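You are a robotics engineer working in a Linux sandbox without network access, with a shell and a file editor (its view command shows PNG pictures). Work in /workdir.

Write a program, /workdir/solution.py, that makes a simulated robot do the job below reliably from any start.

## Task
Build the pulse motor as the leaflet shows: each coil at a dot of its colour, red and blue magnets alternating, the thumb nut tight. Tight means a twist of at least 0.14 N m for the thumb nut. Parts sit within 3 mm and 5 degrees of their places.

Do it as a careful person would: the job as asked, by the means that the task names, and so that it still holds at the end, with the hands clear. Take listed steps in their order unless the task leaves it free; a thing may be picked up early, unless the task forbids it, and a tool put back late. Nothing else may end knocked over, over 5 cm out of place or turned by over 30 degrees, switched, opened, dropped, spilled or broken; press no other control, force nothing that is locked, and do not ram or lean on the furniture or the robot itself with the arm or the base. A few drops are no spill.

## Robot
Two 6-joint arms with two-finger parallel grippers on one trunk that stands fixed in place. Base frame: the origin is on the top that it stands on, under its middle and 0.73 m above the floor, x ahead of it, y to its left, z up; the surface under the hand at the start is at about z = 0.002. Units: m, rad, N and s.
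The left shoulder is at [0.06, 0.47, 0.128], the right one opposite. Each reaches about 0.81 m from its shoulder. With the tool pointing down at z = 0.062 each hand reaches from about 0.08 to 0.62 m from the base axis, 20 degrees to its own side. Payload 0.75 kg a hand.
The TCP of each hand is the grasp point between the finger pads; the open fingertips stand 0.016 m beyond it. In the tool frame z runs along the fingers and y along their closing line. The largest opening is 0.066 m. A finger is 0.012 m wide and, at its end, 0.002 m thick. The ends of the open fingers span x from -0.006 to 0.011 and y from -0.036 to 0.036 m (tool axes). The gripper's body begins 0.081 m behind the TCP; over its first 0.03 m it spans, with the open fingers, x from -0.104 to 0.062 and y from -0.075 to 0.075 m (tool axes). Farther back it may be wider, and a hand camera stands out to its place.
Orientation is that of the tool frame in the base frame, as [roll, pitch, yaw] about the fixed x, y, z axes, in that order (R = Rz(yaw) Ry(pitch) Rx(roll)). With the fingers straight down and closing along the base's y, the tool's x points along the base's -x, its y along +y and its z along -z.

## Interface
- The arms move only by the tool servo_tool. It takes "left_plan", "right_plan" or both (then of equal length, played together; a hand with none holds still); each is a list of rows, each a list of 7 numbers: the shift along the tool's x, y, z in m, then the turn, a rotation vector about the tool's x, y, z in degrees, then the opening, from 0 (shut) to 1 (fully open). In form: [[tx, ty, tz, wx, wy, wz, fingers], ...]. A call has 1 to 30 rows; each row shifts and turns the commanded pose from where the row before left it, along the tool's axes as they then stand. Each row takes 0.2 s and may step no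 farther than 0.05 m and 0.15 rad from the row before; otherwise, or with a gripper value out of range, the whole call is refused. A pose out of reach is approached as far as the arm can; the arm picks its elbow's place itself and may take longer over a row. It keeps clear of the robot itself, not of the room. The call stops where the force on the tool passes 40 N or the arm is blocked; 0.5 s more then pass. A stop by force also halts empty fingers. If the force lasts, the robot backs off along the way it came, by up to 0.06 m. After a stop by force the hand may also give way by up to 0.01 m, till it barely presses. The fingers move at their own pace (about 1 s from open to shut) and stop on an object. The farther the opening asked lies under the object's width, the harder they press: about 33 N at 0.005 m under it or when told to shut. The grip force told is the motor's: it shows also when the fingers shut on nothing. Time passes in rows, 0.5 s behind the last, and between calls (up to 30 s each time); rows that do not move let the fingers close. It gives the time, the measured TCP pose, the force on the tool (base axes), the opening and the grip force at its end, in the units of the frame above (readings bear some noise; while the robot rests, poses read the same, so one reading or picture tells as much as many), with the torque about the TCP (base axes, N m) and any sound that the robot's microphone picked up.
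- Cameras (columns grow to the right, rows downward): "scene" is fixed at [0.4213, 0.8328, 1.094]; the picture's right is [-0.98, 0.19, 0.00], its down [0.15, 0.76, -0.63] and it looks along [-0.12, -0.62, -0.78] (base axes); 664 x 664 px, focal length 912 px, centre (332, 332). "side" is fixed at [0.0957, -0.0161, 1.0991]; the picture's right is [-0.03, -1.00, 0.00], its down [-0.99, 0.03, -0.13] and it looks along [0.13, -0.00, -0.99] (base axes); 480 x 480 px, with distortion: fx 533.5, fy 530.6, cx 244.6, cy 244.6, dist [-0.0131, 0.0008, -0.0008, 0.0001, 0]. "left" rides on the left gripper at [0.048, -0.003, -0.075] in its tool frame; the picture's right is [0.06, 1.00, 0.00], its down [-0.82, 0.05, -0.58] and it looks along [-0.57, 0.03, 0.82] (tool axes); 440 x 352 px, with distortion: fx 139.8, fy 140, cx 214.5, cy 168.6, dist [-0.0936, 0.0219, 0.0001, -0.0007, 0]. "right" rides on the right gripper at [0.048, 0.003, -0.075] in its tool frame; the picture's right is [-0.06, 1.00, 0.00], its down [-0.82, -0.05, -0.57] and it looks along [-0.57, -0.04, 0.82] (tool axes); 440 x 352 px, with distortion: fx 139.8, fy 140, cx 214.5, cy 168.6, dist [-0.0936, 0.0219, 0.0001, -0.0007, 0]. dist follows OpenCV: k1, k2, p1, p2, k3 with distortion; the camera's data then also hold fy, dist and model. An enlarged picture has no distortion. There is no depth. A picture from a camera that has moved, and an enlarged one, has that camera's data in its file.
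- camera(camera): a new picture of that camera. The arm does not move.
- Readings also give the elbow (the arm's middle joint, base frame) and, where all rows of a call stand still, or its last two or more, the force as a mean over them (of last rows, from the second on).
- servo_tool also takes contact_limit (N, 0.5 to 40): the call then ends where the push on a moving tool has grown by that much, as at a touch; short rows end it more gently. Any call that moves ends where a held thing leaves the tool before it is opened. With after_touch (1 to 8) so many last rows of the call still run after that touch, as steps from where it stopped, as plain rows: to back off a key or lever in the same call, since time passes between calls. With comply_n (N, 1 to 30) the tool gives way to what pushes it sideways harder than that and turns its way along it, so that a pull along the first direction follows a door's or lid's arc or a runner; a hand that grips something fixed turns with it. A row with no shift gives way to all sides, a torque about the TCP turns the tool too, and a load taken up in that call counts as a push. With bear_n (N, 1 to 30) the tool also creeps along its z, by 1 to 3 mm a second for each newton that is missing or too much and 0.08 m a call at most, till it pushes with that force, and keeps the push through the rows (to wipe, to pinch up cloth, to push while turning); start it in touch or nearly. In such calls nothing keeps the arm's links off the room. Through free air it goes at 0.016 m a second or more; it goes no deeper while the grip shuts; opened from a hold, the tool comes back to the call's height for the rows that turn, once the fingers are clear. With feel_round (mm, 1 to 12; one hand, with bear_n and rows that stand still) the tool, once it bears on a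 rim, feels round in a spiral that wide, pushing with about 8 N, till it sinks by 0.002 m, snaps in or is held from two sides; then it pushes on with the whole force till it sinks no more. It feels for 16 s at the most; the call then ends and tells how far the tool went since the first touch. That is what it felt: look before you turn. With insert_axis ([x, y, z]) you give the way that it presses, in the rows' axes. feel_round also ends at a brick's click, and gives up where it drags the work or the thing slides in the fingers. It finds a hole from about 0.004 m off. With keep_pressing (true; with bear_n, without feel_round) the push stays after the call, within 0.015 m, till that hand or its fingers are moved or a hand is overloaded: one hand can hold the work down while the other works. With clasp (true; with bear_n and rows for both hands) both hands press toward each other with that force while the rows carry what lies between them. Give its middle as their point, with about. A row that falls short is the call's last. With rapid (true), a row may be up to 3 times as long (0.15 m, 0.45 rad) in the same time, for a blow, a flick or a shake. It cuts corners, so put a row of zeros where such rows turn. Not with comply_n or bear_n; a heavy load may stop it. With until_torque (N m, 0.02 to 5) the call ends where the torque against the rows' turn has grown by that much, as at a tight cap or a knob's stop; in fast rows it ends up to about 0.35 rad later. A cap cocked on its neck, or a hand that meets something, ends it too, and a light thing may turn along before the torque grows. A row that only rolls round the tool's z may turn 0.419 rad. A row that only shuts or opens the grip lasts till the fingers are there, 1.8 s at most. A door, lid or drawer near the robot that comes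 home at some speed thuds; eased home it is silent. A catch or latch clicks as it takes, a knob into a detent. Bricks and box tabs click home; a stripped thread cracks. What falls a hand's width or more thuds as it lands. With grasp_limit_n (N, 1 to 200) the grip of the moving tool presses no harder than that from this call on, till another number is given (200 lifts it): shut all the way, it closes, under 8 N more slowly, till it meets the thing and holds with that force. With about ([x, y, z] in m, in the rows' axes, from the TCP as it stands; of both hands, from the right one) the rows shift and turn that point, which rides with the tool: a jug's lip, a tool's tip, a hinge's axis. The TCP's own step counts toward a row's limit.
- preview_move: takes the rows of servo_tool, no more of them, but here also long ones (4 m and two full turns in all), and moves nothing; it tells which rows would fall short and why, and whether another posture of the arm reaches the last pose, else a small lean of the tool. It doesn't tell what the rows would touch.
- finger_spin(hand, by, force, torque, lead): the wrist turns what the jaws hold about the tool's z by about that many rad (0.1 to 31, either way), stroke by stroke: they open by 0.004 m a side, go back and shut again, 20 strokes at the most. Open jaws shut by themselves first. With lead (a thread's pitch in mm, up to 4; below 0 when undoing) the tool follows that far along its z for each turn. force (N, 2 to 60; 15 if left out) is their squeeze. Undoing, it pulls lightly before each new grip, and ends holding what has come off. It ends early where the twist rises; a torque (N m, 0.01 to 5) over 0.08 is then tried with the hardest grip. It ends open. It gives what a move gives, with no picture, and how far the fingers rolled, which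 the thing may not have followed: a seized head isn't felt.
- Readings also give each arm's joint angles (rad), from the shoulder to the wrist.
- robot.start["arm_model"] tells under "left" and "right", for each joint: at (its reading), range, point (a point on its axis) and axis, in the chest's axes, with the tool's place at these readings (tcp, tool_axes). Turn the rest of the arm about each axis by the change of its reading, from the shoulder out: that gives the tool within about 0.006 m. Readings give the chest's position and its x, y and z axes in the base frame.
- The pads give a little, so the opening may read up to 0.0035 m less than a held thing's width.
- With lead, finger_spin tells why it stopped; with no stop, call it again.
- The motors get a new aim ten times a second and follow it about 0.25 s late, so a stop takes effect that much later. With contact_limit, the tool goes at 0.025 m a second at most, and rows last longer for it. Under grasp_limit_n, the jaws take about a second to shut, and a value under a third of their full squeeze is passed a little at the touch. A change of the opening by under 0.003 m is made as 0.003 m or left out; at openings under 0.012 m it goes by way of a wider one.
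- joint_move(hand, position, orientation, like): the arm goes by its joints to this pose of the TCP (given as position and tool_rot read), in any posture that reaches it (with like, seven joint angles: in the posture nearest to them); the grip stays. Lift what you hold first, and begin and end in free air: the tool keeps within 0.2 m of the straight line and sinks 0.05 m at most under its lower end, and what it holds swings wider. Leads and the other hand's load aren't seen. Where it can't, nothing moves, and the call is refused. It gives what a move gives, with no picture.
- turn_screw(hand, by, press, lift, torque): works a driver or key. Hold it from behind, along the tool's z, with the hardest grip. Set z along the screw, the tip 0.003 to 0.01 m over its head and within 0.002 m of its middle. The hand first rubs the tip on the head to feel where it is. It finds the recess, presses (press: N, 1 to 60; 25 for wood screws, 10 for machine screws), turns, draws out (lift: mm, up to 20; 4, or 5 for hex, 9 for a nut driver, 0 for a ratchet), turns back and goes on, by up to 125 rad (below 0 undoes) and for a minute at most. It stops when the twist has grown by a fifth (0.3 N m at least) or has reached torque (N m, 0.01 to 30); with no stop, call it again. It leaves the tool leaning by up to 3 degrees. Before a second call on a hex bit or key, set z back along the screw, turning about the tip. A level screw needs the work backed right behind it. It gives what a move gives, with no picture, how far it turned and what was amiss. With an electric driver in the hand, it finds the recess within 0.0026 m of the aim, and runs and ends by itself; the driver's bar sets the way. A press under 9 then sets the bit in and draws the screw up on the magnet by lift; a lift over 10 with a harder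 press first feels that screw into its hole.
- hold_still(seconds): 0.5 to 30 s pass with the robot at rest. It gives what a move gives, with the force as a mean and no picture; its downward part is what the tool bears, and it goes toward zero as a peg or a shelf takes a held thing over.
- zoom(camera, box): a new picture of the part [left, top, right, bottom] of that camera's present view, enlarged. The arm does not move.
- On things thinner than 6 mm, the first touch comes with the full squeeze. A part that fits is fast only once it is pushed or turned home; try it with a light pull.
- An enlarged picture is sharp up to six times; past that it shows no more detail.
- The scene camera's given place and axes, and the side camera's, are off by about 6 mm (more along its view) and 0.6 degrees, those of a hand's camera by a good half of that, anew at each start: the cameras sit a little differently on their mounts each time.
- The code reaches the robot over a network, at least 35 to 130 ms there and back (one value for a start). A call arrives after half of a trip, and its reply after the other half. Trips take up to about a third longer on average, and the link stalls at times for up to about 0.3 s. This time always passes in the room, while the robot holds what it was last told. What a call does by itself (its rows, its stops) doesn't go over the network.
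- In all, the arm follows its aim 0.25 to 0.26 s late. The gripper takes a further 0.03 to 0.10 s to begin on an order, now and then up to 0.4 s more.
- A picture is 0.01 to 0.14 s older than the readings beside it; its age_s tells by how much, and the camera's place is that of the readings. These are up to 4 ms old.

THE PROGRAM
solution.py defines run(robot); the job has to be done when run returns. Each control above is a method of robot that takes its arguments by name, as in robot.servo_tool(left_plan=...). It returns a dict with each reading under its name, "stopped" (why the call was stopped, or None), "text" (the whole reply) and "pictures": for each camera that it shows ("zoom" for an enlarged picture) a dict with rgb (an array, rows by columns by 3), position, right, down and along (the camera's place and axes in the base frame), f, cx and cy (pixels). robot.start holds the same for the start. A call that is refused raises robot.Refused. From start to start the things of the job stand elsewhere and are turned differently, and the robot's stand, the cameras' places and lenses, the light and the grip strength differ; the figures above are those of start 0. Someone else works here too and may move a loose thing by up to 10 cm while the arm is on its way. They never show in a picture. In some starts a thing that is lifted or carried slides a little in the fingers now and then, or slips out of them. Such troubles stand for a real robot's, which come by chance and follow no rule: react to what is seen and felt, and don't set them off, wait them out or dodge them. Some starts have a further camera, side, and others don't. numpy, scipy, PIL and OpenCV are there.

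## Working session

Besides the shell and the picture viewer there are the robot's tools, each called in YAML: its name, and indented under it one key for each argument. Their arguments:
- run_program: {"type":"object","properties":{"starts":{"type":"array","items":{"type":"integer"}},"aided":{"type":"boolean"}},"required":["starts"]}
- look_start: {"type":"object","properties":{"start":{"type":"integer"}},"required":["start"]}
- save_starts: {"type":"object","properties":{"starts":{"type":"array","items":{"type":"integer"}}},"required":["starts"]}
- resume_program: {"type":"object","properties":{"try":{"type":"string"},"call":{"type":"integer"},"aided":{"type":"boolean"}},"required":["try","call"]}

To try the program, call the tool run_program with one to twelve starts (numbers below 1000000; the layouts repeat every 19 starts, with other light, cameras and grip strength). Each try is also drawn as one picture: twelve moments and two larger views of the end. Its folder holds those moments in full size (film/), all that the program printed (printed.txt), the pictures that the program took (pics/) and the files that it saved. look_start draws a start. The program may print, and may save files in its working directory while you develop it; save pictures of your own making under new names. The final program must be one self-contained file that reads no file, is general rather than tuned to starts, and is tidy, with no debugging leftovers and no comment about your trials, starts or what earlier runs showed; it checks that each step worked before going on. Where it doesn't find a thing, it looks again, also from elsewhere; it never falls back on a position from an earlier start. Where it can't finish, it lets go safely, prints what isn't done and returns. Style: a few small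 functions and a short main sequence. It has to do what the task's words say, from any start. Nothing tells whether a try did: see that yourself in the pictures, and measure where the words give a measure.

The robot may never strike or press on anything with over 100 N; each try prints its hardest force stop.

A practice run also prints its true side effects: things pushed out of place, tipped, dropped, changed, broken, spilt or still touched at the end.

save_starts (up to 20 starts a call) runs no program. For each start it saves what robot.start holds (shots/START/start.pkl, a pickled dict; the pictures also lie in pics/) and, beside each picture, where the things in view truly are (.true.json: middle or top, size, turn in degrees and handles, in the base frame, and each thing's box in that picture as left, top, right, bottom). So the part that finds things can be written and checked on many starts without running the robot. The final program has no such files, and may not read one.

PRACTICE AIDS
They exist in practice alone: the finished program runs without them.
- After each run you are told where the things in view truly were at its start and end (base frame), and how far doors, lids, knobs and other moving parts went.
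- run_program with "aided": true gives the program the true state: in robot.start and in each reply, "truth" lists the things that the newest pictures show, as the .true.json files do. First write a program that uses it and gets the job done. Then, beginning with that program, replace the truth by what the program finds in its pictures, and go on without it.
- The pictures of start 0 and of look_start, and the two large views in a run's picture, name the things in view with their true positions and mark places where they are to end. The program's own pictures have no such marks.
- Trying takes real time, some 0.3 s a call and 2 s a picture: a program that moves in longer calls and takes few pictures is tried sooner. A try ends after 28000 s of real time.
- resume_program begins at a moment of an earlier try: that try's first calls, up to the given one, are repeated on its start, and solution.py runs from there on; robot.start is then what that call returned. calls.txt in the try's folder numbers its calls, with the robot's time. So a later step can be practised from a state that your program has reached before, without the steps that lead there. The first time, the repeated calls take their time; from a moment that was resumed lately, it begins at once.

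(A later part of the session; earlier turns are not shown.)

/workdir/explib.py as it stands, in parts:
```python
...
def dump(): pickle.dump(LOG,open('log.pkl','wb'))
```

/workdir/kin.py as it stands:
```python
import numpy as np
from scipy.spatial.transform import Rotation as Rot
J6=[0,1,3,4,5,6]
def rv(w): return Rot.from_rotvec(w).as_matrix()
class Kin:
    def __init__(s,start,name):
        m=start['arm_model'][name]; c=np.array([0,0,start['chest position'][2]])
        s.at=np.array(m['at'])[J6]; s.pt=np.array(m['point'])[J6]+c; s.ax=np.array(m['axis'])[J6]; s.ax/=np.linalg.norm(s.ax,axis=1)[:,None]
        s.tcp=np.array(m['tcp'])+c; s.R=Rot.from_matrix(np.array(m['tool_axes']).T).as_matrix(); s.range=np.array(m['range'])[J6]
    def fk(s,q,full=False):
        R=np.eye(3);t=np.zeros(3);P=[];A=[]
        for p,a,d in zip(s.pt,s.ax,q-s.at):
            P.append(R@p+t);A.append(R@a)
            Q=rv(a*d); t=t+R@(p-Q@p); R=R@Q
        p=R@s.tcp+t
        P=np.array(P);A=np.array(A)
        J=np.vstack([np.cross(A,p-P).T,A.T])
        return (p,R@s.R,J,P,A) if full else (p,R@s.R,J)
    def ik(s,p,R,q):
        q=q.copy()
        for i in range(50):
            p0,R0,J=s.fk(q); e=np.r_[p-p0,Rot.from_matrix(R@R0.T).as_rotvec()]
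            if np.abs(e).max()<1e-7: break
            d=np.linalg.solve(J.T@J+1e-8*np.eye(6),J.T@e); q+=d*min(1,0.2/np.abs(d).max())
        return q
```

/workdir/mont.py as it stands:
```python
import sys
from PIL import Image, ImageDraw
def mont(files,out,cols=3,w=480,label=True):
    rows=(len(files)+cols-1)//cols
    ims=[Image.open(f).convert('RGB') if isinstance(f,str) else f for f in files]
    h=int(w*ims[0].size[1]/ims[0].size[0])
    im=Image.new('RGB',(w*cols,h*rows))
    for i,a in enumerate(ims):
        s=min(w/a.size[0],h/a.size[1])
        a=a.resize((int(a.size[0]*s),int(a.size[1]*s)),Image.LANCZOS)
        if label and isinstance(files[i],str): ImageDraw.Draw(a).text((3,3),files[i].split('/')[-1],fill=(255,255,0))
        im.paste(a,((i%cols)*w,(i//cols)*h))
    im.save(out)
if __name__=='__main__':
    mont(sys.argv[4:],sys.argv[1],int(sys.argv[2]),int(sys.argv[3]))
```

View /workdir/v/a.png

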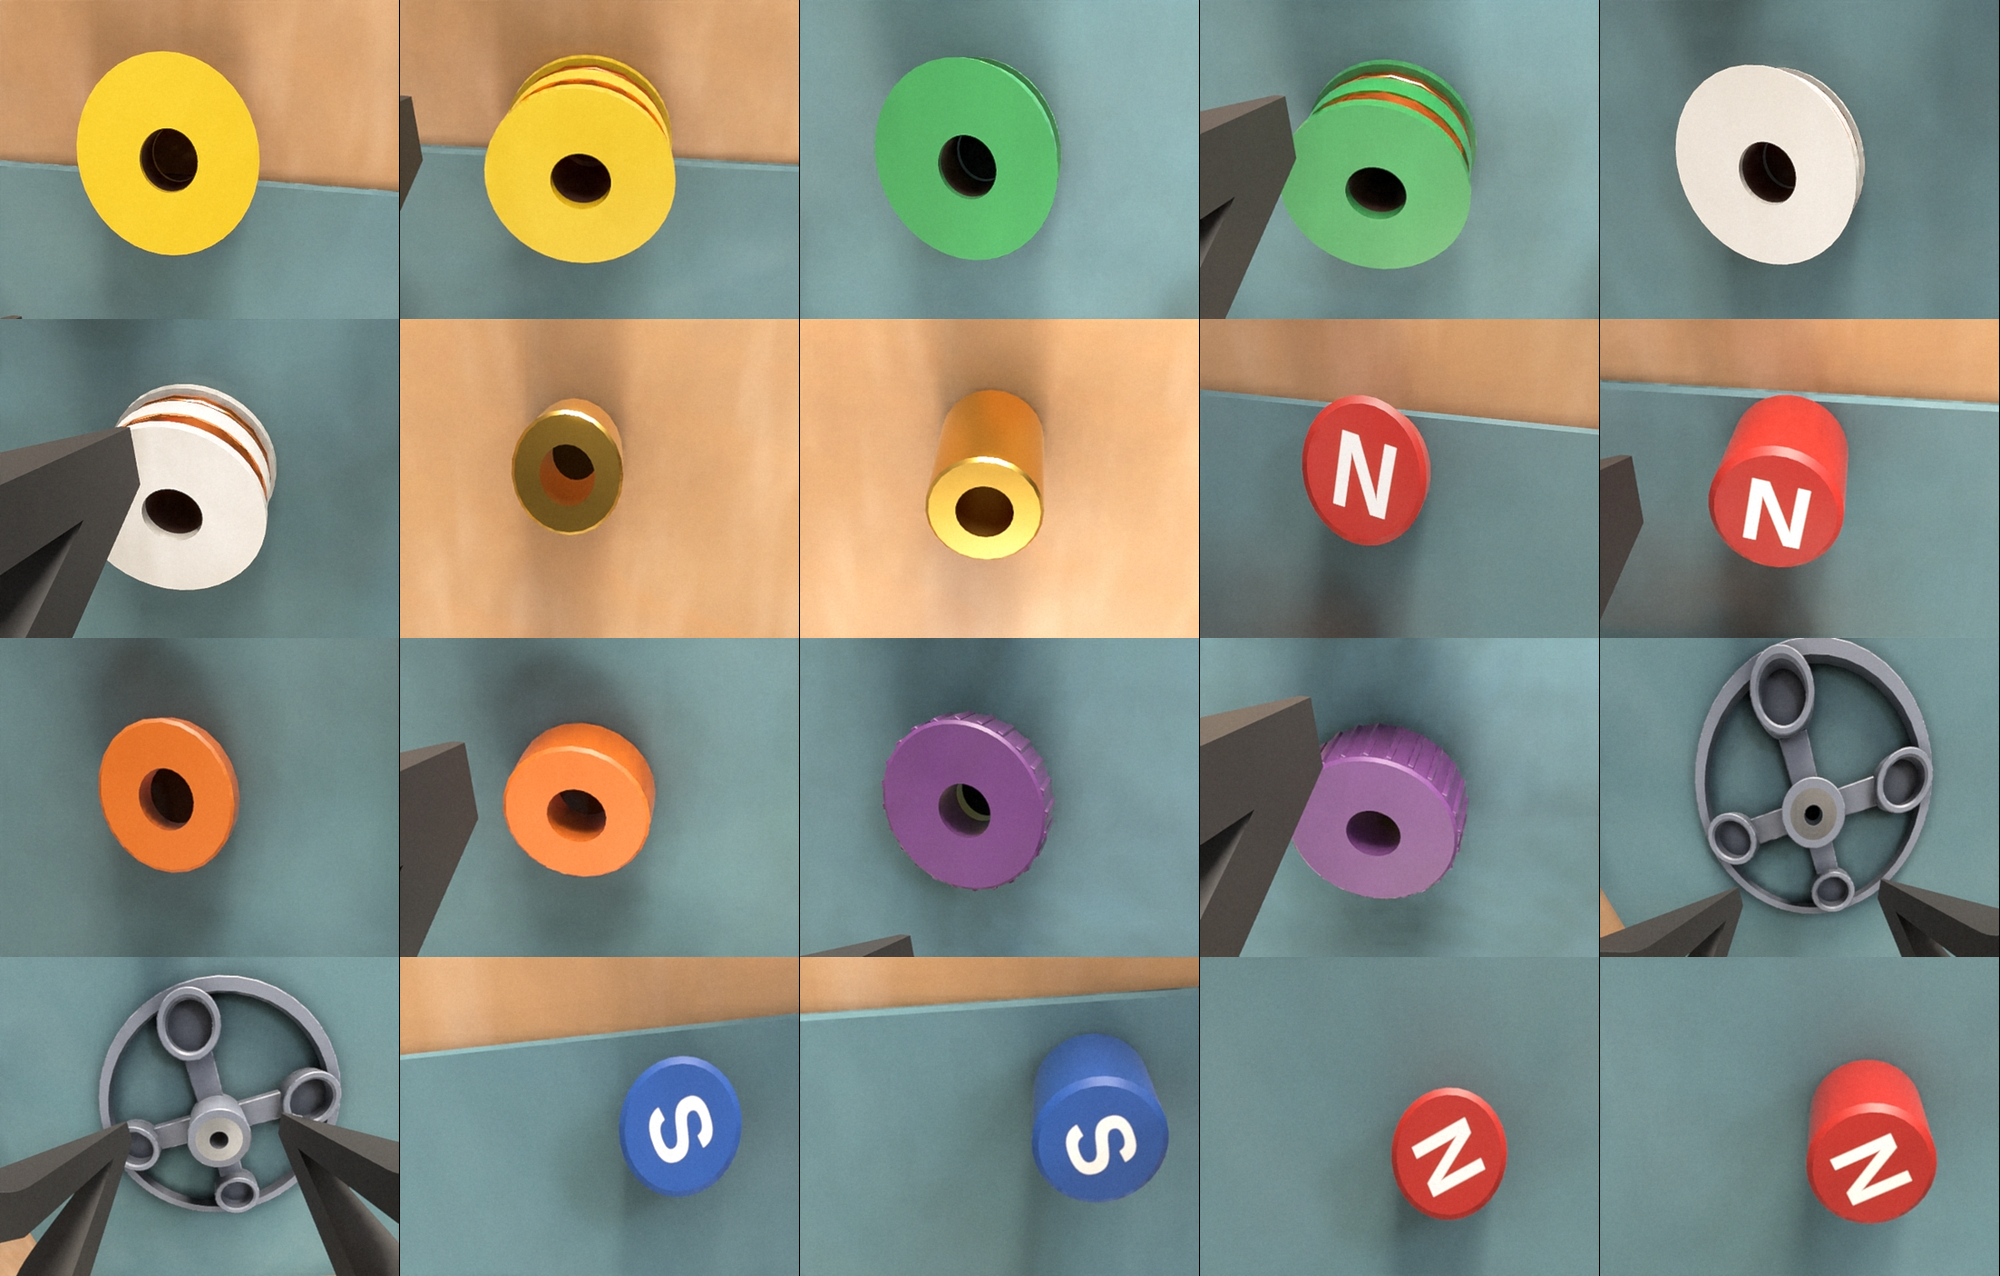

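```bash
cd /workdir; cat > ana1.py <<'E'
import pickle,glob,cv2,itertools
from kin import *
from mont import *
np.set_printoptions(precision=4,suppress=True,linewidth=200)
def dots(rgb):
    hsv=cv2.cvtColor(rgb,cv2.COLOR_RGB2HSV).astype(int);H,S,V=hsv[...,0],hsv[...,1],hsv[...,2]
    out={}
    for n,m in dict(g=(H>50)&(H<80)&(S>90),y=(H>20)&(H<33)&(S>130)&(V>120),w=(S<45)&(V>170)).items():
        cs,_=cv2.findContours(m.astype(np.uint8),cv2.RETR_LIST,cv2.CHAIN_APPROX_NONE);o=[]
        for c in cs:
            a=cv2.contourArea(c)
            if 40<a<1500:
                e=cv2.fitEllipse(c)
                if abs(a/(np.pi*e[1][0]*e[1][1]/4)-1)<0.08:o.append(e[0])
        out[n]=np.array(o).reshape(-1,2)
    return out
ang=np.radians(np.arange(6)*60); col='ywgywg'
D=np.c_[0.071*np.cos(ang),0.071*np.sin(ang),np.zeros(6)]
L=pickle.load(open('runs/006_start5/log.pkl','rb'))
res=[]
for i,e in enumerate(L):
    if e[0]!='pic' or e[1] not in('left','right') or L[i+1][0]=='name':continue
    p=e[3];K=np.array([[p['f'],0,p['cx']-.5],[0,p['f'],p['cy']-.5],[0,0,1]]);C=np.array([p['right'],p['down'],p['along']])
    R0=C@rv([0,0,-np.pi/2]);t0=C@(np.array([.347,.01,.014])-p['position'])
    X=(K@(R0@D.T+t0[:,None])).T;uv=X[:,:2]/X[:,2:];d=dots(p['rgb']);best=(1e9,)
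    for k in range(6):
        for c in d[col[k]]:
            m=[];s=0
            for j in range(6):
                if not len(d[col[j]]): s+=25;continue
                ds=np.linalg.norm(d[col[j]]-(uv[j]+c-uv[k]),axis=1);s+=min(25,ds.min())
                if ds.min()<25:m.append((j,d[col[j]][ds.argmin()]))
            if s<best[0]:best=(s,m)
    if len(best)<2 or len(best[1])<5: print('fail',i);continue
    m=best[1];O=D[[a for a,b in m]];U=np.array([b for a,b in m])
    ok,r,t=cv2.solvePnP(O,U,K,None,cv2.Rodrigues(R0)[0],t0.reshape(3,1).copy(),True)
    err=np.abs(cv2.projectPoints(O,r,t,K,None)[0][:,0]-U).max()
    if err>0.7: print('bad',i,err);continue
    res.append(dict(i=i,K=K,R=cv2.Rodrigues(r)[0],t=t[:,0],rgb=p['rgb'],arm=e[1],r=e[5],p=p))
print(len(res));pickle.dump(res,open('cal5.pkl','wb'))
def rect(o,z,half=0.1,n=800,c=(0,0)):
    s=2*half/n;A=np.array([[s,0,c[0]-half+s/2],[0,-s,c[1]+half-s/2],[0,0,1]])
    H=o['K']@np.c_[o['R'][:,:2],o['t']+z*o['R'][:,2]]@A
    return cv2.warpPerspective(o['rgb'],H,(n,n),flags=cv2.INTER_LINEAR|cv2.WARP_INVERSE_MAP)
mont([Image.fromarray(np.median([rect(o,z) for o in res[::2]],axis=0).astype(np.uint8)) for z in(0,0.02)],'v/a.png',2,800)
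E
python3 ana1.py
```

```text
fail 7
fail 9
fail 11
fail 13
fail 15
fail 17
fail 19
fail 21
fail 25
fail 29
fail 33
fail 37
fail 39
fail 41
fail 43
fail 45
fail 47
fail 49
fail 51
fail 53
fail 55
fail 57
fail 59
fail 61
fail 63
fail 65
fail 67
fail 69
fail 71
fail 73
fail 75
fail 77
fail 79
fail 81
fail 83
fail 85
fail 87
fail 89
fail 91
fail 93
fail 95
fail 97
fail 99
fail 103
fail 107
fail 167
fail 169
fail 171
fail 173
fail 175
fail 177
fail 179
fail 181
fail 183
fail 185
fail 187
fail 189
fail 191
fail 193
fail 195
fail 197
fail 199
fail 201
fail 203
fail 205
fail 209
fail 213
fail 217
fail 219
fail 221
fail 223
fail 227
fail 231
fail 235
fail 239
fail 241
fail 243
fail 245
fail 247
fail 249
fail 251
fail 253
fail 255
fail 257
fail 259
fail 263
fail 267
fail 269
fail 271
fail 273
0
numpy/_core/fromnumeric.py:3860: RuntimeWarning: Mean of empty slice.
  return _methods._mean(a, axis=axis, dtype=dtype,
numpy/_core/_methods.py:144: RuntimeWarning: invalid value encountered in scalar divide
  ret = ret.dtype.type(ret / rcount)
/workdir/ana1.py:45: RuntimeWarning: invalid value encountered in cast
  mont([Image.fromarray(np.median([rect(o,z) for o in res[::2]],axis=0).astype(np.uint8)) for z in(0,0.02)],'v/a.png',2,800)
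Traceback (most recent call last):
  File "/workdir/ana1.py", line 45, in <module>
    mont([Image.fromarray(np.median([rect(o,z) for o in res[::2]],axis=0).astype(np.uint8)) for z in(0,0.02)],'v/a.png',2,800)
          ~~~~~~~~~~~~~~~^^^^^^^^^^^^^^^^^^^^^^^^^^^^^^^^^^^^^^^^^^^^^^^^^^^^^^^^^^^^^^^^^^
IndexError: tuple index out of range
```

View /workdir/v/a.png

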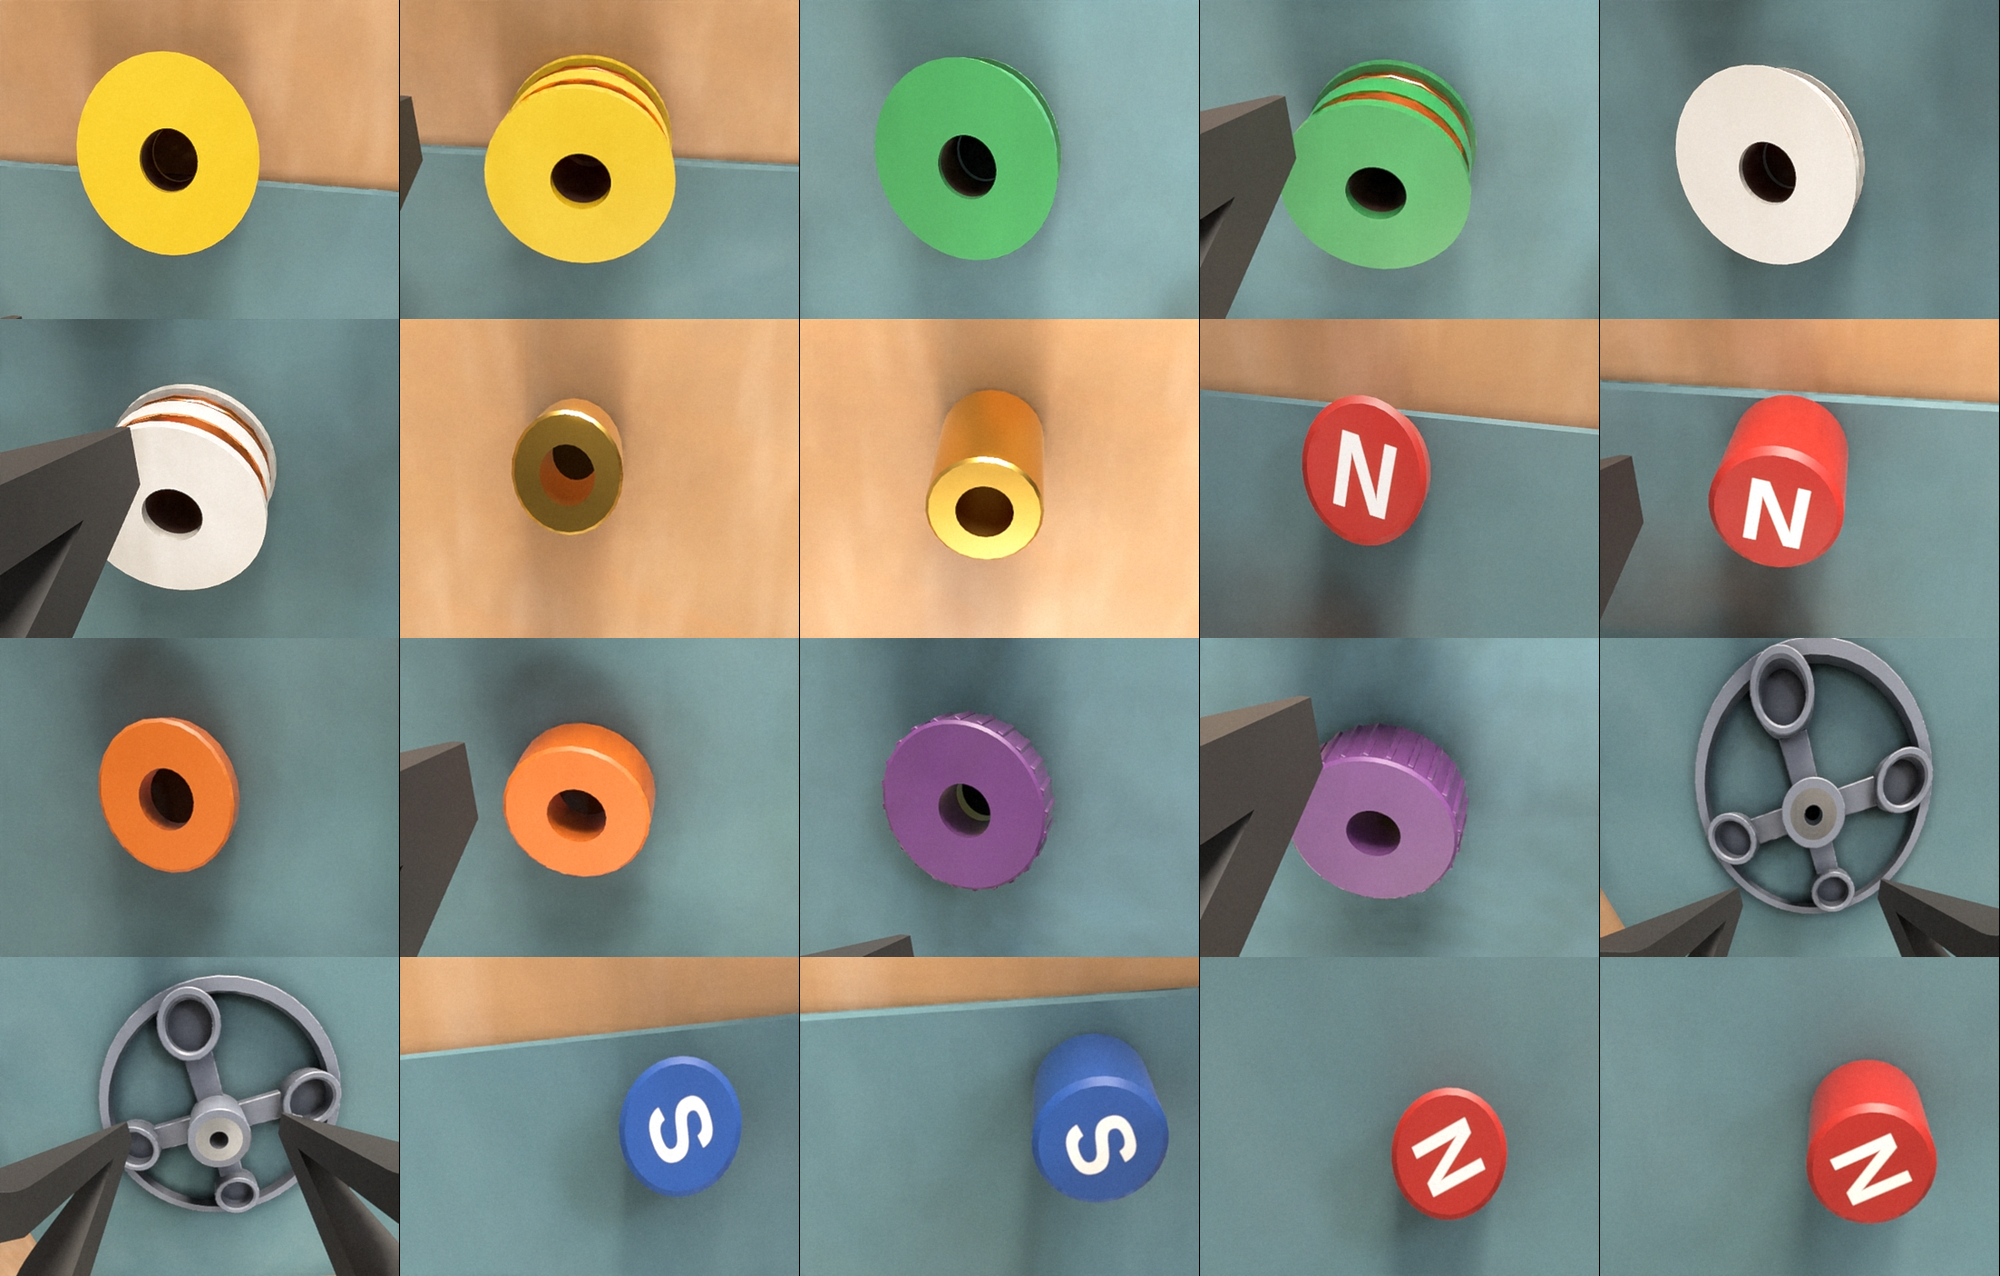

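```bash
cd /workdir; sed -i "s/col='ywgywg'/col='ygwygw'/" ana1.py; python3 ana1.py | paste -sd' ' | cut -c1-600
```

```text
fail 9 fail 17 fail 21 fail 25 fail 29 fail 33 bad 43 16.170722088601764 fail 47 bad 49 1.448667081089468 fail 53 bad 61 17.399550335246943 fail 63 bad 65 1.1247659749336663 fail 69 bad 73 12.66742758640413 fail 77 fail 79 fail 81 fail 83 fail 85 fail 87 bad 89 23.033888740352324 fail 93 fail 95 fail 97 fail 99 fail 107 fail 167 bad 173 3.9530510216683865 fail 175 fail 179 fail 181 fail 183 fail 185 fail 187 bad 193 2.4230083919882475 fail 195 bad 197 2.986796629665264 fail 199 fail 201 bad 203 3.109128858311351 fail 209 fail 213 fail 217 fail 219 fail 221 fail 227 fail 231 fail 235 fail 241 f
```

View /workdir/v/a.png

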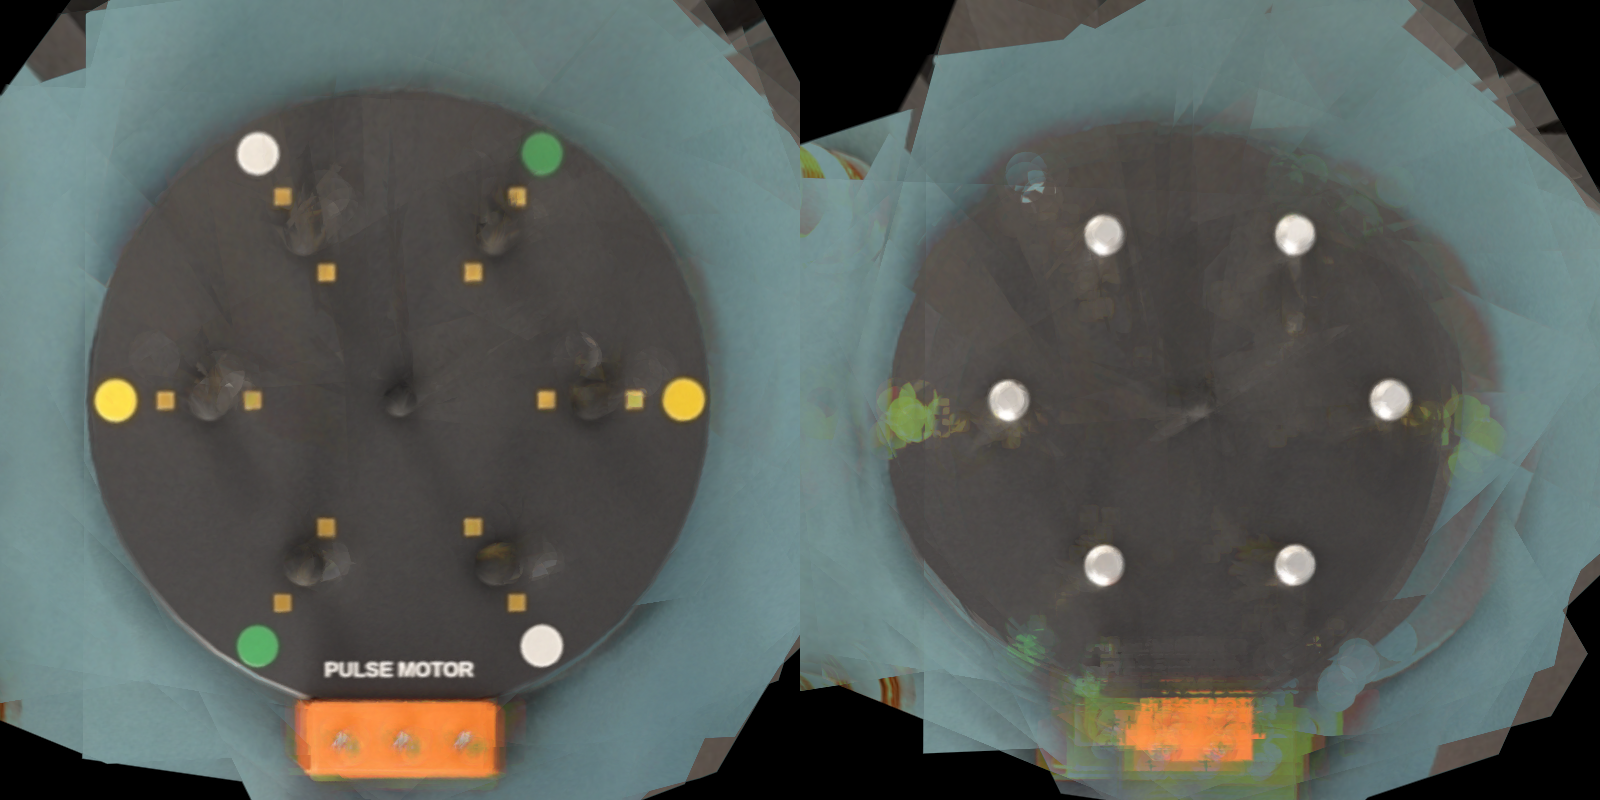

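```bash
cd /workdir; cat > vis0.py <<'E'
import cv2, numpy as np
from scipy.spatial.transform import Rotation as Rot
from PIL import Image
# units: mm
def pose(t=(0,0,0),w=(0,0,0)):
    T=np.eye(4);T[:3,:3]=cv2.Rodrigues(np.array(w,float))[0];T[:3,3]=t;return T
def turn(T): return Rot.from_matrix(T[:3,:3]).as_rotvec()
def apply(T,P): return np.asarray(P,float)@T[:3,:3].T+T[:3,3]
inv=np.linalg.inv
class View:
    def __init__(s,p):
        s.rgb=p['rgb'];s.f=p['f'];s.c=np.array([p['cx'],p['cy']])-0.5
        s.T=pose(p['position']*1000);s.T[:3,:3]=Rot.from_matrix(np.array([p['right'],p['down'],p['along']]).T).as_matrix()
        s.lab=cv2.GaussianBlur(cv2.cvtColor(s.rgb.astype(np.float32)/255,cv2.COLOR_RGB2Lab),(0,0),0.8)
    def px(s,P): return s.f*P[...,:2]/np.maximum(P[...,2:],1)+s.c
    def inside(s,uv,m=3): return (uv>m).all(-1)&(uv<np.array(s.rgb.shape[1::-1])-1-m).all(-1)
    def sample(s,uv): return cv2.remap(s.lab,uv.astype(np.float32),None,cv2.INTER_LINEAR,borderMode=cv2.BORDER_REPLICATE)
def hidden(P,eye,drums,margin=-0.1):
    out=np.zeros(len(P),bool);d=eye-P;dz=np.where(np.abs(d[:,2])<1e-6,1e-6,d[:,2])
    for x,y,r,z0,z1 in drums:
        a,b=np.clip((z0-P[:,2])/dz,0,1),np.clip((z1-0.1-P[:,2])/dz,0,1);o=P[:,:2]-(x,y)
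        t=np.clip(-(o*d[:,:2]).sum(1)/((d[:,:2]**2).sum(1)+1e-9),a,b)
        out|=(b>a)&(np.linalg.norm(o+t[:,None]*d[:,:2],axis=1)<r+margin)
    return out
def outline(shape,eye,step=1.5):
    rings,drums=shape;P=[];D=[];I=[]
    for i,(x,y,r,z) in enumerate(rings):
        a=np.linspace(0,2*np.pi,int(18*r**.5/step),endpoint=False);c,s=np.cos(a),np.sin(a)
        P.append(np.c_[x+r*c,y+r*s,z+0*a]);D.append(np.c_[-s,c,0*a]);I+=[i]*len(a)
    for i,(x,y,r,z0,z1) in enumerate(drums):
        d=np.hypot(eye[0]-x,eye[1]-y);z=np.arange(z0+1,z1-1,1.5*step)
        if d>1.5*r:
            for sg in(1,-1):
                a=np.arctan2(eye[1]-y,eye[0]-x)+sg*np.arccos(r/d)
                P.append(np.c_[x+r*np.cos(a)+0*z,y+r*np.sin(a)+0*z,z]);D.append(np.c_[0*z,0*z,sg+0*z]);I+=[100+i]*len(z)
    P,D,I=np.vstack(P),np.vstack(D),np.array(I);k=~hidden(P,eye,drums)
    return P[k],D[k],I[k]
def trace(v,shape,T,step=1.5):
    P,D,I=outline(shape,inv(T)[:3,3],step);uv=v.px(apply(T,P));t=v.px(apply(T,P+0.01*D))-uv
    n=t[:,::-1]*(-1,1)/(np.linalg.norm(t,axis=1,keepdims=True)+1e-12)
    return P,uv,n,I
def search(v,shape,Ts,span,step=1.0):
    scale=v.f/Ts[0][2,3];k=min(1,1.3/(scale*step))
    lab=cv2.resize(v.lab,None,fx=k,fy=k,interpolation=cv2.INTER_AREA)
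    gx,gy=cv2.Sobel(lab,-1,1,0)/8,cv2.Sobel(lab,-1,0,1)/8
    a,b,c=(gx*gx).sum(2),(gy*gy).sum(2),(gx*gy).sum(2)
    m=cv2.GaussianBlur(np.dstack([a-b,2*c])/(a+b+9)[...,None],(0,0),0.7);m=np.pad(m,((1,1),(1,1),(0,0)))
    g=np.arange(-span,span+step/2,step);G=np.array([(x,y,0) for x in g for y in g]);best=(-1,None)
    for T in Ts:
        P,uv,n,I=trace(v,shape,T,2.5)
        U=(v.px(apply(T,P)[None]+(G@T[:3,:3].T)[:,None])+.5)*k+.5
        M=cv2.remap(m,U.astype(np.float32),None,cv2.INTER_LINEAR)
        sc=(M*np.c_[n[:,0]**2-n[:,1]**2,2*n[:,0]*n[:,1]]).sum((1,2))/len(P)
        if sc.max()>best[0]:best=(sc.max(),T@pose(G[sc.argmax()]))
    return best
def edges(v,uv,n,reach):
    s=np.arange(-reach-1.5,reach+1.6,0.5);t=n[:,::-1]*(1,-1)
    pr=sum(v.sample(uv[:,None]+o*t[:,None]+s[None,:,None]*n[:,None]) for o in(-1.5,0,1.5))/3
    g=np.linalg.norm(pr[:,2:]-pr[:,:-2],axis=2);a,b,c=g[:,:-2],g[:,1:-1],g[:,2:];s=s[2:-2]
    w=(b>=a)&(b>c)&(b>1.0);j=(w*np.sqrt(b)*np.exp(-(s/reach)**2)).argmax(1);i=np.arange(len(uv))
    a,b,c=a[i,j],b[i,j],c[i,j]
    return s[j]+0.25*np.clip((a-c)/(a-2*b+c-1e-6),-1,1),w[i,j]*b*b/(b*b+9)
def refine(v,shape,T,sig=(50,50,50,1,1,1),reaches=(8,6,4,3,2,2),step=1.5,T0=None):
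    T0=T if T0 is None else T0;Wp=np.diag(1/np.array(sig,float)**2)
    for reach in reaches:
        P,uv,n,I=trace(v,shape,T,step);k=v.inside(uv);P,uv,n,I=P[k],uv[k],n[k],I[k]
        d,w0=edges(v,uv,n,reach);U=uv+d[:,None]*n
        J=np.stack([((v.px(apply(T@pose(e[:3],e[3:]),P))-uv)*n).sum(1) for e in 1e-4*np.eye(6)],1)/1e-4
        for it in range(5):
            r=((U-v.px(apply(T,P)))*n).sum(1);w=w0/(1+(r/(0.35*reach))**2)**2
            E=inv(T)@T0;H=J.T@(J*w[:,None])
            x=np.linalg.solve(H+Wp,J.T@(w*r)+Wp@np.r_[E[:3,3],turn(E)]);T=T@pose(x[:3],x[3:])
    return T,dict(P=P,U=U,n=n,I=I,r=r,w=w,w0=w0,H=H,q=np.mean((np.abs(r)<1)&(w0>0.2)))
def draw(v,shape,T,info=None,k=2):
    im=cv2.resize(v.rgb,None,fx=k,fy=k,interpolation=cv2.INTER_CUBIC)
    if info is None: P=trace(v,shape,T)[0];ok=np.ones(len(P),bool)
    else: P=info['P'];ok=(np.abs(info['r'])<1)&(info['w0']>0.2)
    for u,o in zip(v.px(apply(T,P)),ok): cv2.circle(im,tuple(int(round(x)) for x in (u+.5)*k-.5),1,(0,255,255) if o else (255,0,255),-1)
    return Image.fromarray(im)
E
cat > ana2.py <<'E'
from vis0 import *
from mont import mont
import pickle,time
np.set_printoptions(precision=2,suppress=True,linewidth=200)
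A=np.radians(np.arange(6)*60);C=np.c_[np.cos(A),np.sin(A)]
def base(g=(71.5,5.2,3.5,20,5,18.5,78,-.1,79,-1,3,77,4,76,79,-11)):
    return ([(*(g[0]*c),g[1],0) for c in C]+[(*(48*c),g[2],g[3]) for c in C]+[(*(48*c),g[4],g[5]) for c in C]+[(0,0,g[i],g[i+1]) for i in range(6,len(g),2)],[(*(48*c),g[4],0,g[5]) for c in C]+[(0,0,g[12],0,g[13]),(0,0,min(g[8],g[14]),g[15],g[9])])
if __name__=='__main__':
  L=pickle.load(open('runs/006_start5/log.pkl','rb'));B=pose((347,10,14),(0,0,-np.pi/2));res=[];ims=[]
  for i,e in enumerate(L):
    if e[0]!='pic' or e[1] not in('left','right') or L[i+1][0]=='name':continue
    v=View(e[3]);T=inv(v.T)@B;t=time.time()
    sc,T=search(v,base(),[T@pose((0,0,z),(0,0,a)) for a in(-.06,-.03,0,.03,.06) for z in(-6,0,6)],30,2)
    T,info=refine(v,base(),T,reaches=(12,12,8,8,6,4,3,2,2));print(i,'%.2f %.2f'%(sc,info['q']),end=' | ')
    res.append((v,T,info,e))
    if len(res)%15==1:ims.append(draw(v,base(),T,info))
  print(time.time()-t)
  pickle.dump([(T,i,e) for v,T,i,e in res],open('cal5.pkl','wb'));mont(ims,'v/a.png',3,660)
E
python3 ana2.py
```

```text
7 0.41 0.64 | 9 0.27 0.34 | 11 0.52 0.72 | 13 0.50 0.64 | 15 0.51 0.65 | 17 0.37 0.49 | 19 0.30 0.43 | 21 0.35 0.59 | 25 0.33 0.48 | 29 0.37 0.62 | 33 0.28 0.53 | 37 0.37 0.63 | 39 0.47 0.64 | 41 0.48 0.61 | 43 0.50 0.68 | 45 0.45 0.73 | 47 0.31 0.45 | 49 0.55 0.72 | 51 0.52 0.62 | 53 0.34 0.53 | 55 0.54 0.75 | 57 0.47 0.71 | 59 0.46 0.71 | 61 0.55 0.69 | 63 0.41 0.62 | 65 0.50 0.60 | 67 0.49 0.69 | 69 0.39 0.55 | 71 0.52 0.70 | 73 0.51 0.63 | 75 0.53 0.72 | 77 0.39 0.77 | 79 0.46 0.70 | 81 0.49 0.68 | 83 0.50 0.66 | 85 0.45 0.54 | 87 0.45 0.64 | 89 0.51 0.65 | 91 0.43 0.57 | 93 0.53 0.59 | 95 0.31 0.41 | 97 0.46 0.59 | 99 0.36 0.46 | 103 0.47 0.67 | 107 0.48 0.53 | 167 0.22 0.63 | 169 0.18 0.35 |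 171 0.27 0.59 | 173 0.28 0.69 | 175 0.17 0.29 | 177 0.35 0.64 | 179 0.20 0.42 | 181 0.29 0.50 | 183 0.18 0.31 | 185 0.22 0.37 | 187 0.22 0.35 | 189 0.32 0.74 | 191 0.19 0.60 | 193 0.22 0.45 | 195 0.38 0.70 | 197 0.26 0.63 | 199 0.22 0.36 | 201 0.15 0.21 | 203 0.25 0.65 | 205 0.45 0.77 | 209 0.25 0.49 | 213 0.24 0.42 | 217 0.31 0.62 | 219 0.18 0.24 | 221 0.37 0.70 | 223 0.41 0.76 | 227 0.18 0.38 | 231 0.13 0.31 | 235 0.14 0.26 | 239 0.26 0.68 | 241 0.19 0.47 | 243 0.32 0.61 | 245 0.26 0.73 | 247 0.18 0.47 | 249 0.17 0.21 | 251 0.22 0.38 | 253 0.29 0.56 | 255 0.26 0.68 | 257 0.39 0.69 | 259 0.21 0.32 | 263 0.21 0.31 | 267 0.26 0.48 | 269 0.12 0.24 | 271 0.19 0.48 | 273 0.21 0.46 | 0.3597373962402344
```

View /workdir/v/a.png

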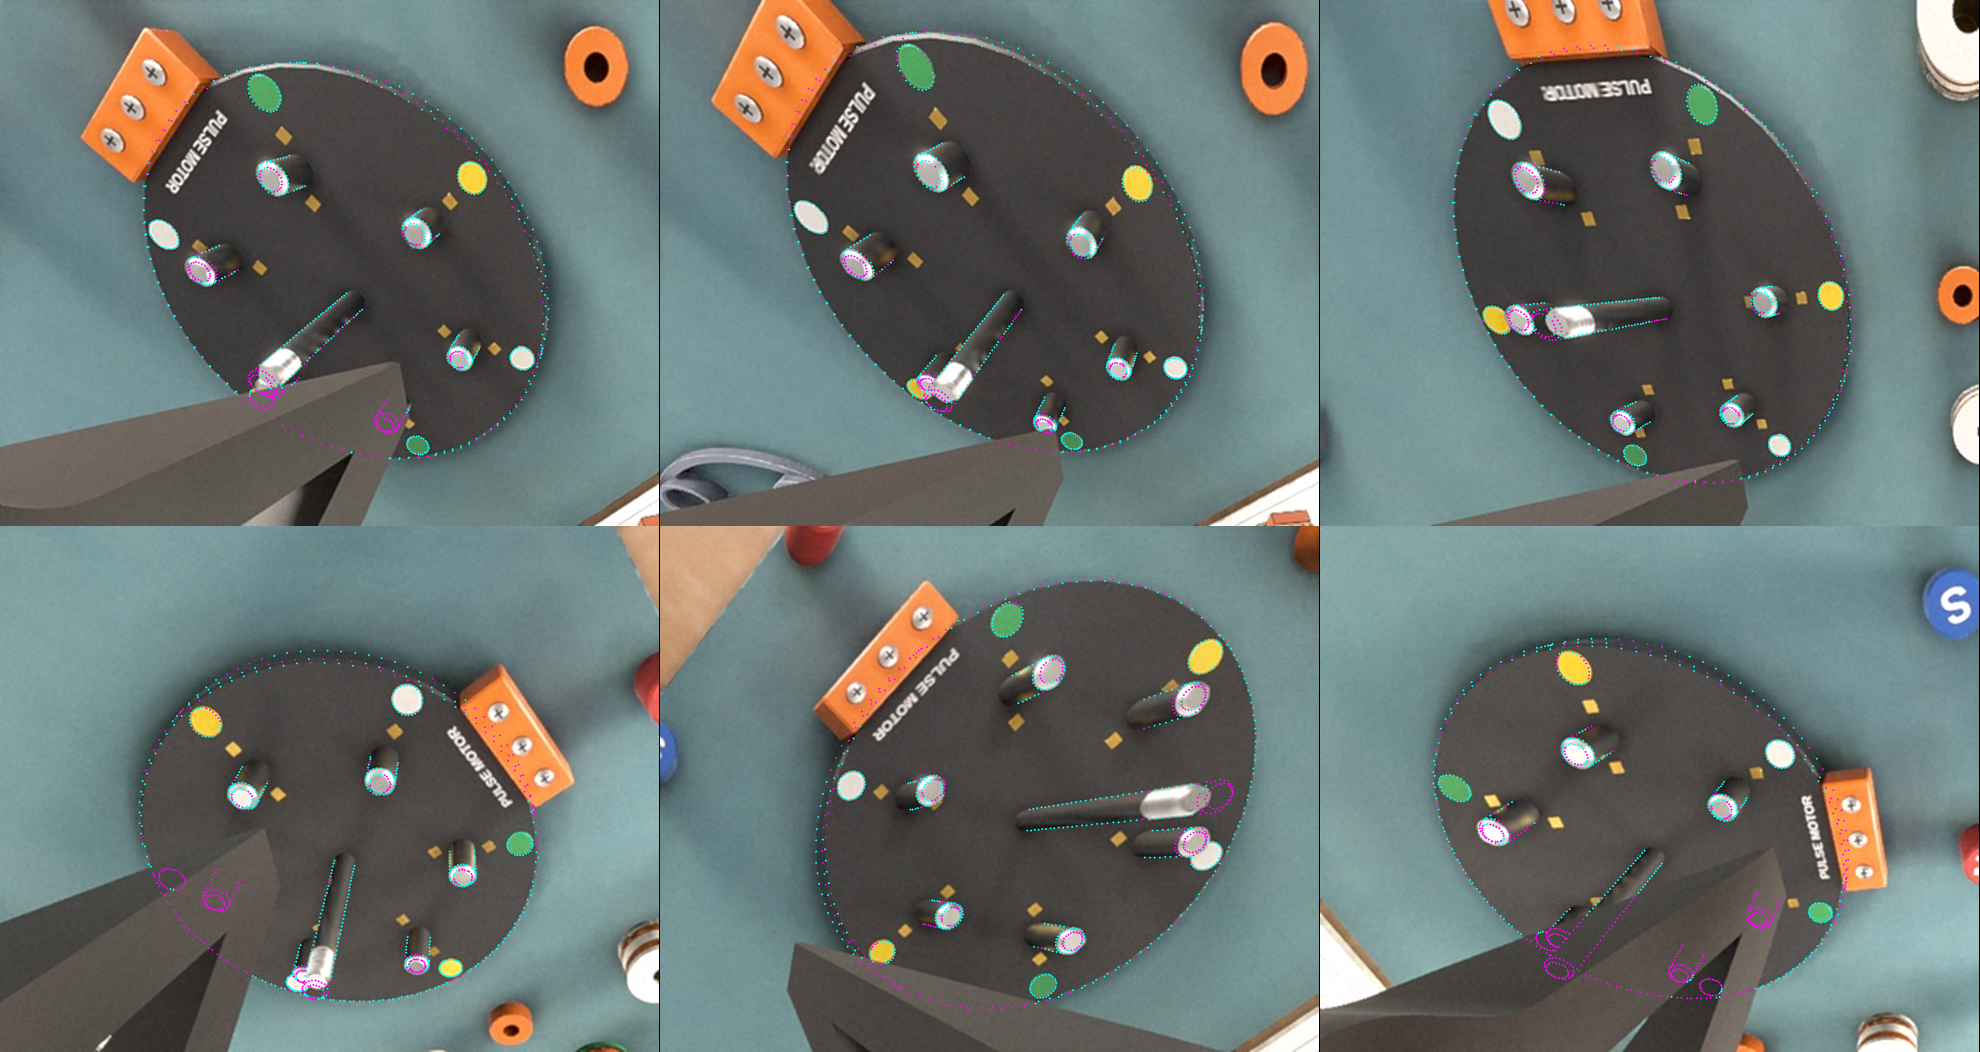

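```bash
cd /workdir; cat > rz.py <<'E'
from vis0 import *
from scipy import ndimage as ndi
from PIL import ImageDraw
def rzmap(obs,centres,rr,zz,st=0.1,npk=5):
    r=np.arange(*rr,st);z=np.arange(*zz,st);R,Z=np.meshgrid(r,z);M=np.zeros(R.shape);a=np.linspace(0,2*np.pi,24,endpoint=False)
    for v,T in obs:
        for c in centres:
            for an in a+np.random.rand():
                P=lambda R,an:v.px(apply(T,np.dstack([c[0]+R*np.cos(an),c[1]+R*np.sin(an),Z])))
                u=P(R,an);t=P(R,an+1e-3)-u;n=t[...,::-1]*(1,-1)/np.linalg.norm(t,axis=2,keepdims=True)
                g=np.linalg.norm(v.sample(u+.5*n)-v.sample(u-.5*n),axis=2);M+=np.sqrt(g)
    M/=len(obs)*len(centres)*24
    pk=np.argwhere(M==ndi.maximum_filter(M,7));pk=sorted(pk,key=lambda p:-M[tuple(p)])[:npk]
    print('  '.join('r%.2f z%.2f (%.2f)'%(r[j],z[i],M[i,j]) for i,j in pk))
    im=cv2.applyColorMap((255*(M-M.min())/np.ptp(M)).astype(np.uint8)[::-1],cv2.COLORMAP_TURBO)[...,::-1]
    im=Image.fromarray(im).resize((300,300));ImageDraw.Draw(im).text((2,2),f'r{rr} z{zz}');return im
E
cat > ana3.py <<'E'
from ana2 import *
from rz import *
sh=base((71.5,5.2,3.5,20,5,18.5,78,-.1,79,-1,3,73,4,72,79,-15))
obs=[]
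for T,i,e in pickle.load(open('cal5.pkl','rb')):
    if i['q']>0.68:
        v=View(e[3]);obs.append((v,refine(v,sh,T,reaches=(3,2,2))[0]))
print(len(obs))
mont([rzmap(obs,71.5*C,(3,7),(-2,2),.05,1),rzmap(obs,48*C,(2,7),(16,23)),rzmap(obs,[(0,0)],(1,6),(55,77)),rzmap(obs,[(0,0)],(73,82),(-18,2))],'v/a.png',4,300)
E
python3 ana3.py
```

```text
21
r5.25 z-0.30 (4.33)
r5.10 z19.10 (4.11)  r3.50 z21.60 (2.58)
r4.40 z59.50 (3.26)  r4.30 z68.70 (2.94)  r3.60 z70.50 (2.82)  r1.00 z76.20 (1.97)  r1.00 z64.10 (1.65)
r78.80 z-1.30 (2.09)  r78.00 z0.00 (2.05)  r77.60 z-18.00 (1.25)  r78.30 z-13.70 (1.25)  r81.00 z-17.00 (1.21)
```

```bash
cd /workdir; cat > ana4.py <<'E'
from ana2 import *
from kin import Kin,J6
from scipy.optimize import least_squares
sh=base((71.5,5.2,3.5,20,5,18.5,78,-.1,79,-1,3,73,4,72,79,-15))
st=pickle.load(open('shots/5/start.pkl','rb'));B=pose((347,10,18),(0,0,-np.pi/2));out={'left':[],'right':[]}
for T,i,e in pickle.load(open('cal5.pkl','rb')):
    if i['q']>0.47:
        h=e[1];v=View(e[3]);T,i=refine(v,sh,T,reaches=(3,2,2));r=e[5]
        Tt=pose(np.array(r[h+'_position'])*1000,Rot.from_euler('xyz',r[h+'_tool_rot']).as_rotvec());X=inv(Tt)@v.T
        true=B@inv(T)@inv(X);q=np.array(r[h+'_joint angles'])[J6]
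        out[h].append((q,Tt,X,T,i['H']))
        if len(out[h])<14: print(h,q,'dp',true[:3,3]-Tt[:3,3],'dR',np.degrees(turn(true@inv(Tt))),'X',X[:3,3])
pickle.dump(out,open('kin5.pkl','wb'))
E
python3 ana4.py
```

```text
left [ 0.82  0.48  1.02 -0.    1.62  0.13] dp [-4.41  2.79 -4.3 ] dR [-0.08 -0.56 -3.04] X [ 48.59  -1.77 -73.79]
left [0.76 0.56 0.94 0.17 1.8  0.93] dp [-7.71  4.3  -5.73] dR [-0.91 -0.36 -2.93] X [ 47.27  -2.   -73.94]
left [ 1.36  1.02  0.23 -0.07  2.16 -0.26] dp [-5.35 -2.3  -6.79] dR [ 0.43 -0.77 -2.88] X [ 48.77  -3.1  -73.53]
left [0.67 0.21 1.5  0.07 1.52 0.84] dp [-7.35  4.65 -6.8 ] dR [-0.55 -0.38 -3.17] X [ 47.78  -1.85 -73.41]
left [ 1.01  0.12  1.71 -0.19  1.27  1.25] dp [-6.43  3.34 -4.73] dR [ 0.28 -0.36 -3.22] X [ 47.86  -1.63 -73.79]
left [ 0.8   0.33  1.35 -0.03  1.33  0.19] dp [-4.34  1.53 -2.73] dR [ 0.63 -0.76 -3.14] X [ 48.65  -1.73 -73.72]
left [ 0.79  0.22  1.68 -0.01  1.25  0.83] dp [-5.68  2.63 -7.84] dR [-0.37  0.26 -3.3 ] X [ 47.82  -2.03 -73.81]
left [ 1.35  0.64  0.9  -0.01  1.68 -0.15] dp [-5.12 -2.38 -7.11] dR [ 0.11 -1.49 -2.99] X [ 48.93  -2.96 -73.75]
left [ 1.13  0.19  1.79 -0.15  1.21  1.9 ] dp [-9.28  2.63 -5.88] dR [ 0.13 -0.83 -3.33] X [ 47.65  -2.12 -73.56]
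left [ 0.78  0.37  1.2   0.01  1.44 -0.12] dp [-3.2   1.34 -4.2 ] dR [ 0.29 -0.7  -3.09] X [ 48.99  -2.32 -74.02]
left [ 0.97  0.46  1.24 -0.12  1.36  0.81] dp [-5.82  2.49 -2.47] dR [ 0.54 -0.74 -3.16] X [ 48.62  -1.83 -73.75]
left [ 0.96  0.35  1.41  0.07  1.29 -0.46] dp [-3.89 -1.62 -2.72] dR [ 0.32 -1.08 -3.15] X [ 49.11  -2.71 -73.81]
left [0.93 0.33 1.32 0.02 1.54 1.42] dp [-9.66  4.3  -6.53] dR [-0.55 -0.99 -3.07] X [ 47.66  -1.62 -73.96]
right [ 1.16  0.38  1.2  -0.02  1.45  0.14] dp [ -4.47 -14.88  -4.5 ] dR [-2.13  3.69 -0.88] X [ 48.06   2.49 -75.45]
right [ 1.03  0.49  1.01 -0.    1.67  1.13] dp [ -9.23 -13.44  -3.33] dR [-1.14  3.83 -0.59] X [ 47.7    2.58 -75.15]
right [0.94 0.33 1.36 0.07 1.49 1.58] dp [-10.13 -10.22  -3.2 ] dR [-0.34  4.2  -0.96] X [ 47.88   2.42 -75.06]
right [0.67 0.17 1.49 0.17 1.61 0.96] dp [-10.76  -7.29   0.68] dR [ 0.53  4.69 -0.47] X [ 47.87   2.39 -75.34]
right [ 0.89  0.31  1.35 -0.03  1.46  0.66] dp [ -8.95 -12.07  -3.12] dR [-0.61  4.48 -1.19] X [ 47.8    2.35 -75.06]
right [ 0.97  0.46  1.07 -0.03  1.64  1.53] dp [-10.1  -11.61  -3.75] dR [-0.73  4.08 -0.79] X [ 47.64   2.51 -75.05]
right [ 1.13  0.43  1.21  0.02  1.29 -0.09] dp [ -3.68 -14.83  -6.05] dR [-1.77  3.44 -1.  ] X [ 48.24   2.61 -75.35]
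right [ 0.89  0.61  0.95  0.18  1.54 -1.23] dp [ -2.67 -10.99  -1.31] dR [-0.62  4.21 -0.12] X [ 48.27   3.01 -75.27]
right [0.92 0.18 1.53 0.24 1.43 1.69] dp [-10.45  -8.75  -2.06] dR [-0.23  4.09 -0.35] X [ 48.03   2.72 -75.28]
right [ 0.99  0.32  1.33 -0.11  1.46  1.17] dp [ -9.44 -13.41  -6.79] dR [-0.59  4.1  -1.51] X [ 47.72   2.59 -75.35]
right [0.81 0.64 0.77 0.18 1.8  1.3 ] dp [ -8.64 -11.57  -0.22] dR [-0.31  4.59  0.37] X [ 47.81   2.85 -75.3 ]
right [0.88 0.27 1.56 0.14 1.4  1.16] dp [-9.66 -9.68 -2.32] dR [ 0.02  4.57 -1.1 ] X [ 47.96   2.42 -75.16]
right [ 0.94  0.51  1.19  0.2   1.37 -1.11] dp [ -2.44 -11.17  -1.57] dR [-0.7   4.24 -0.48] X [ 48.05   3.17 -75.37]
```

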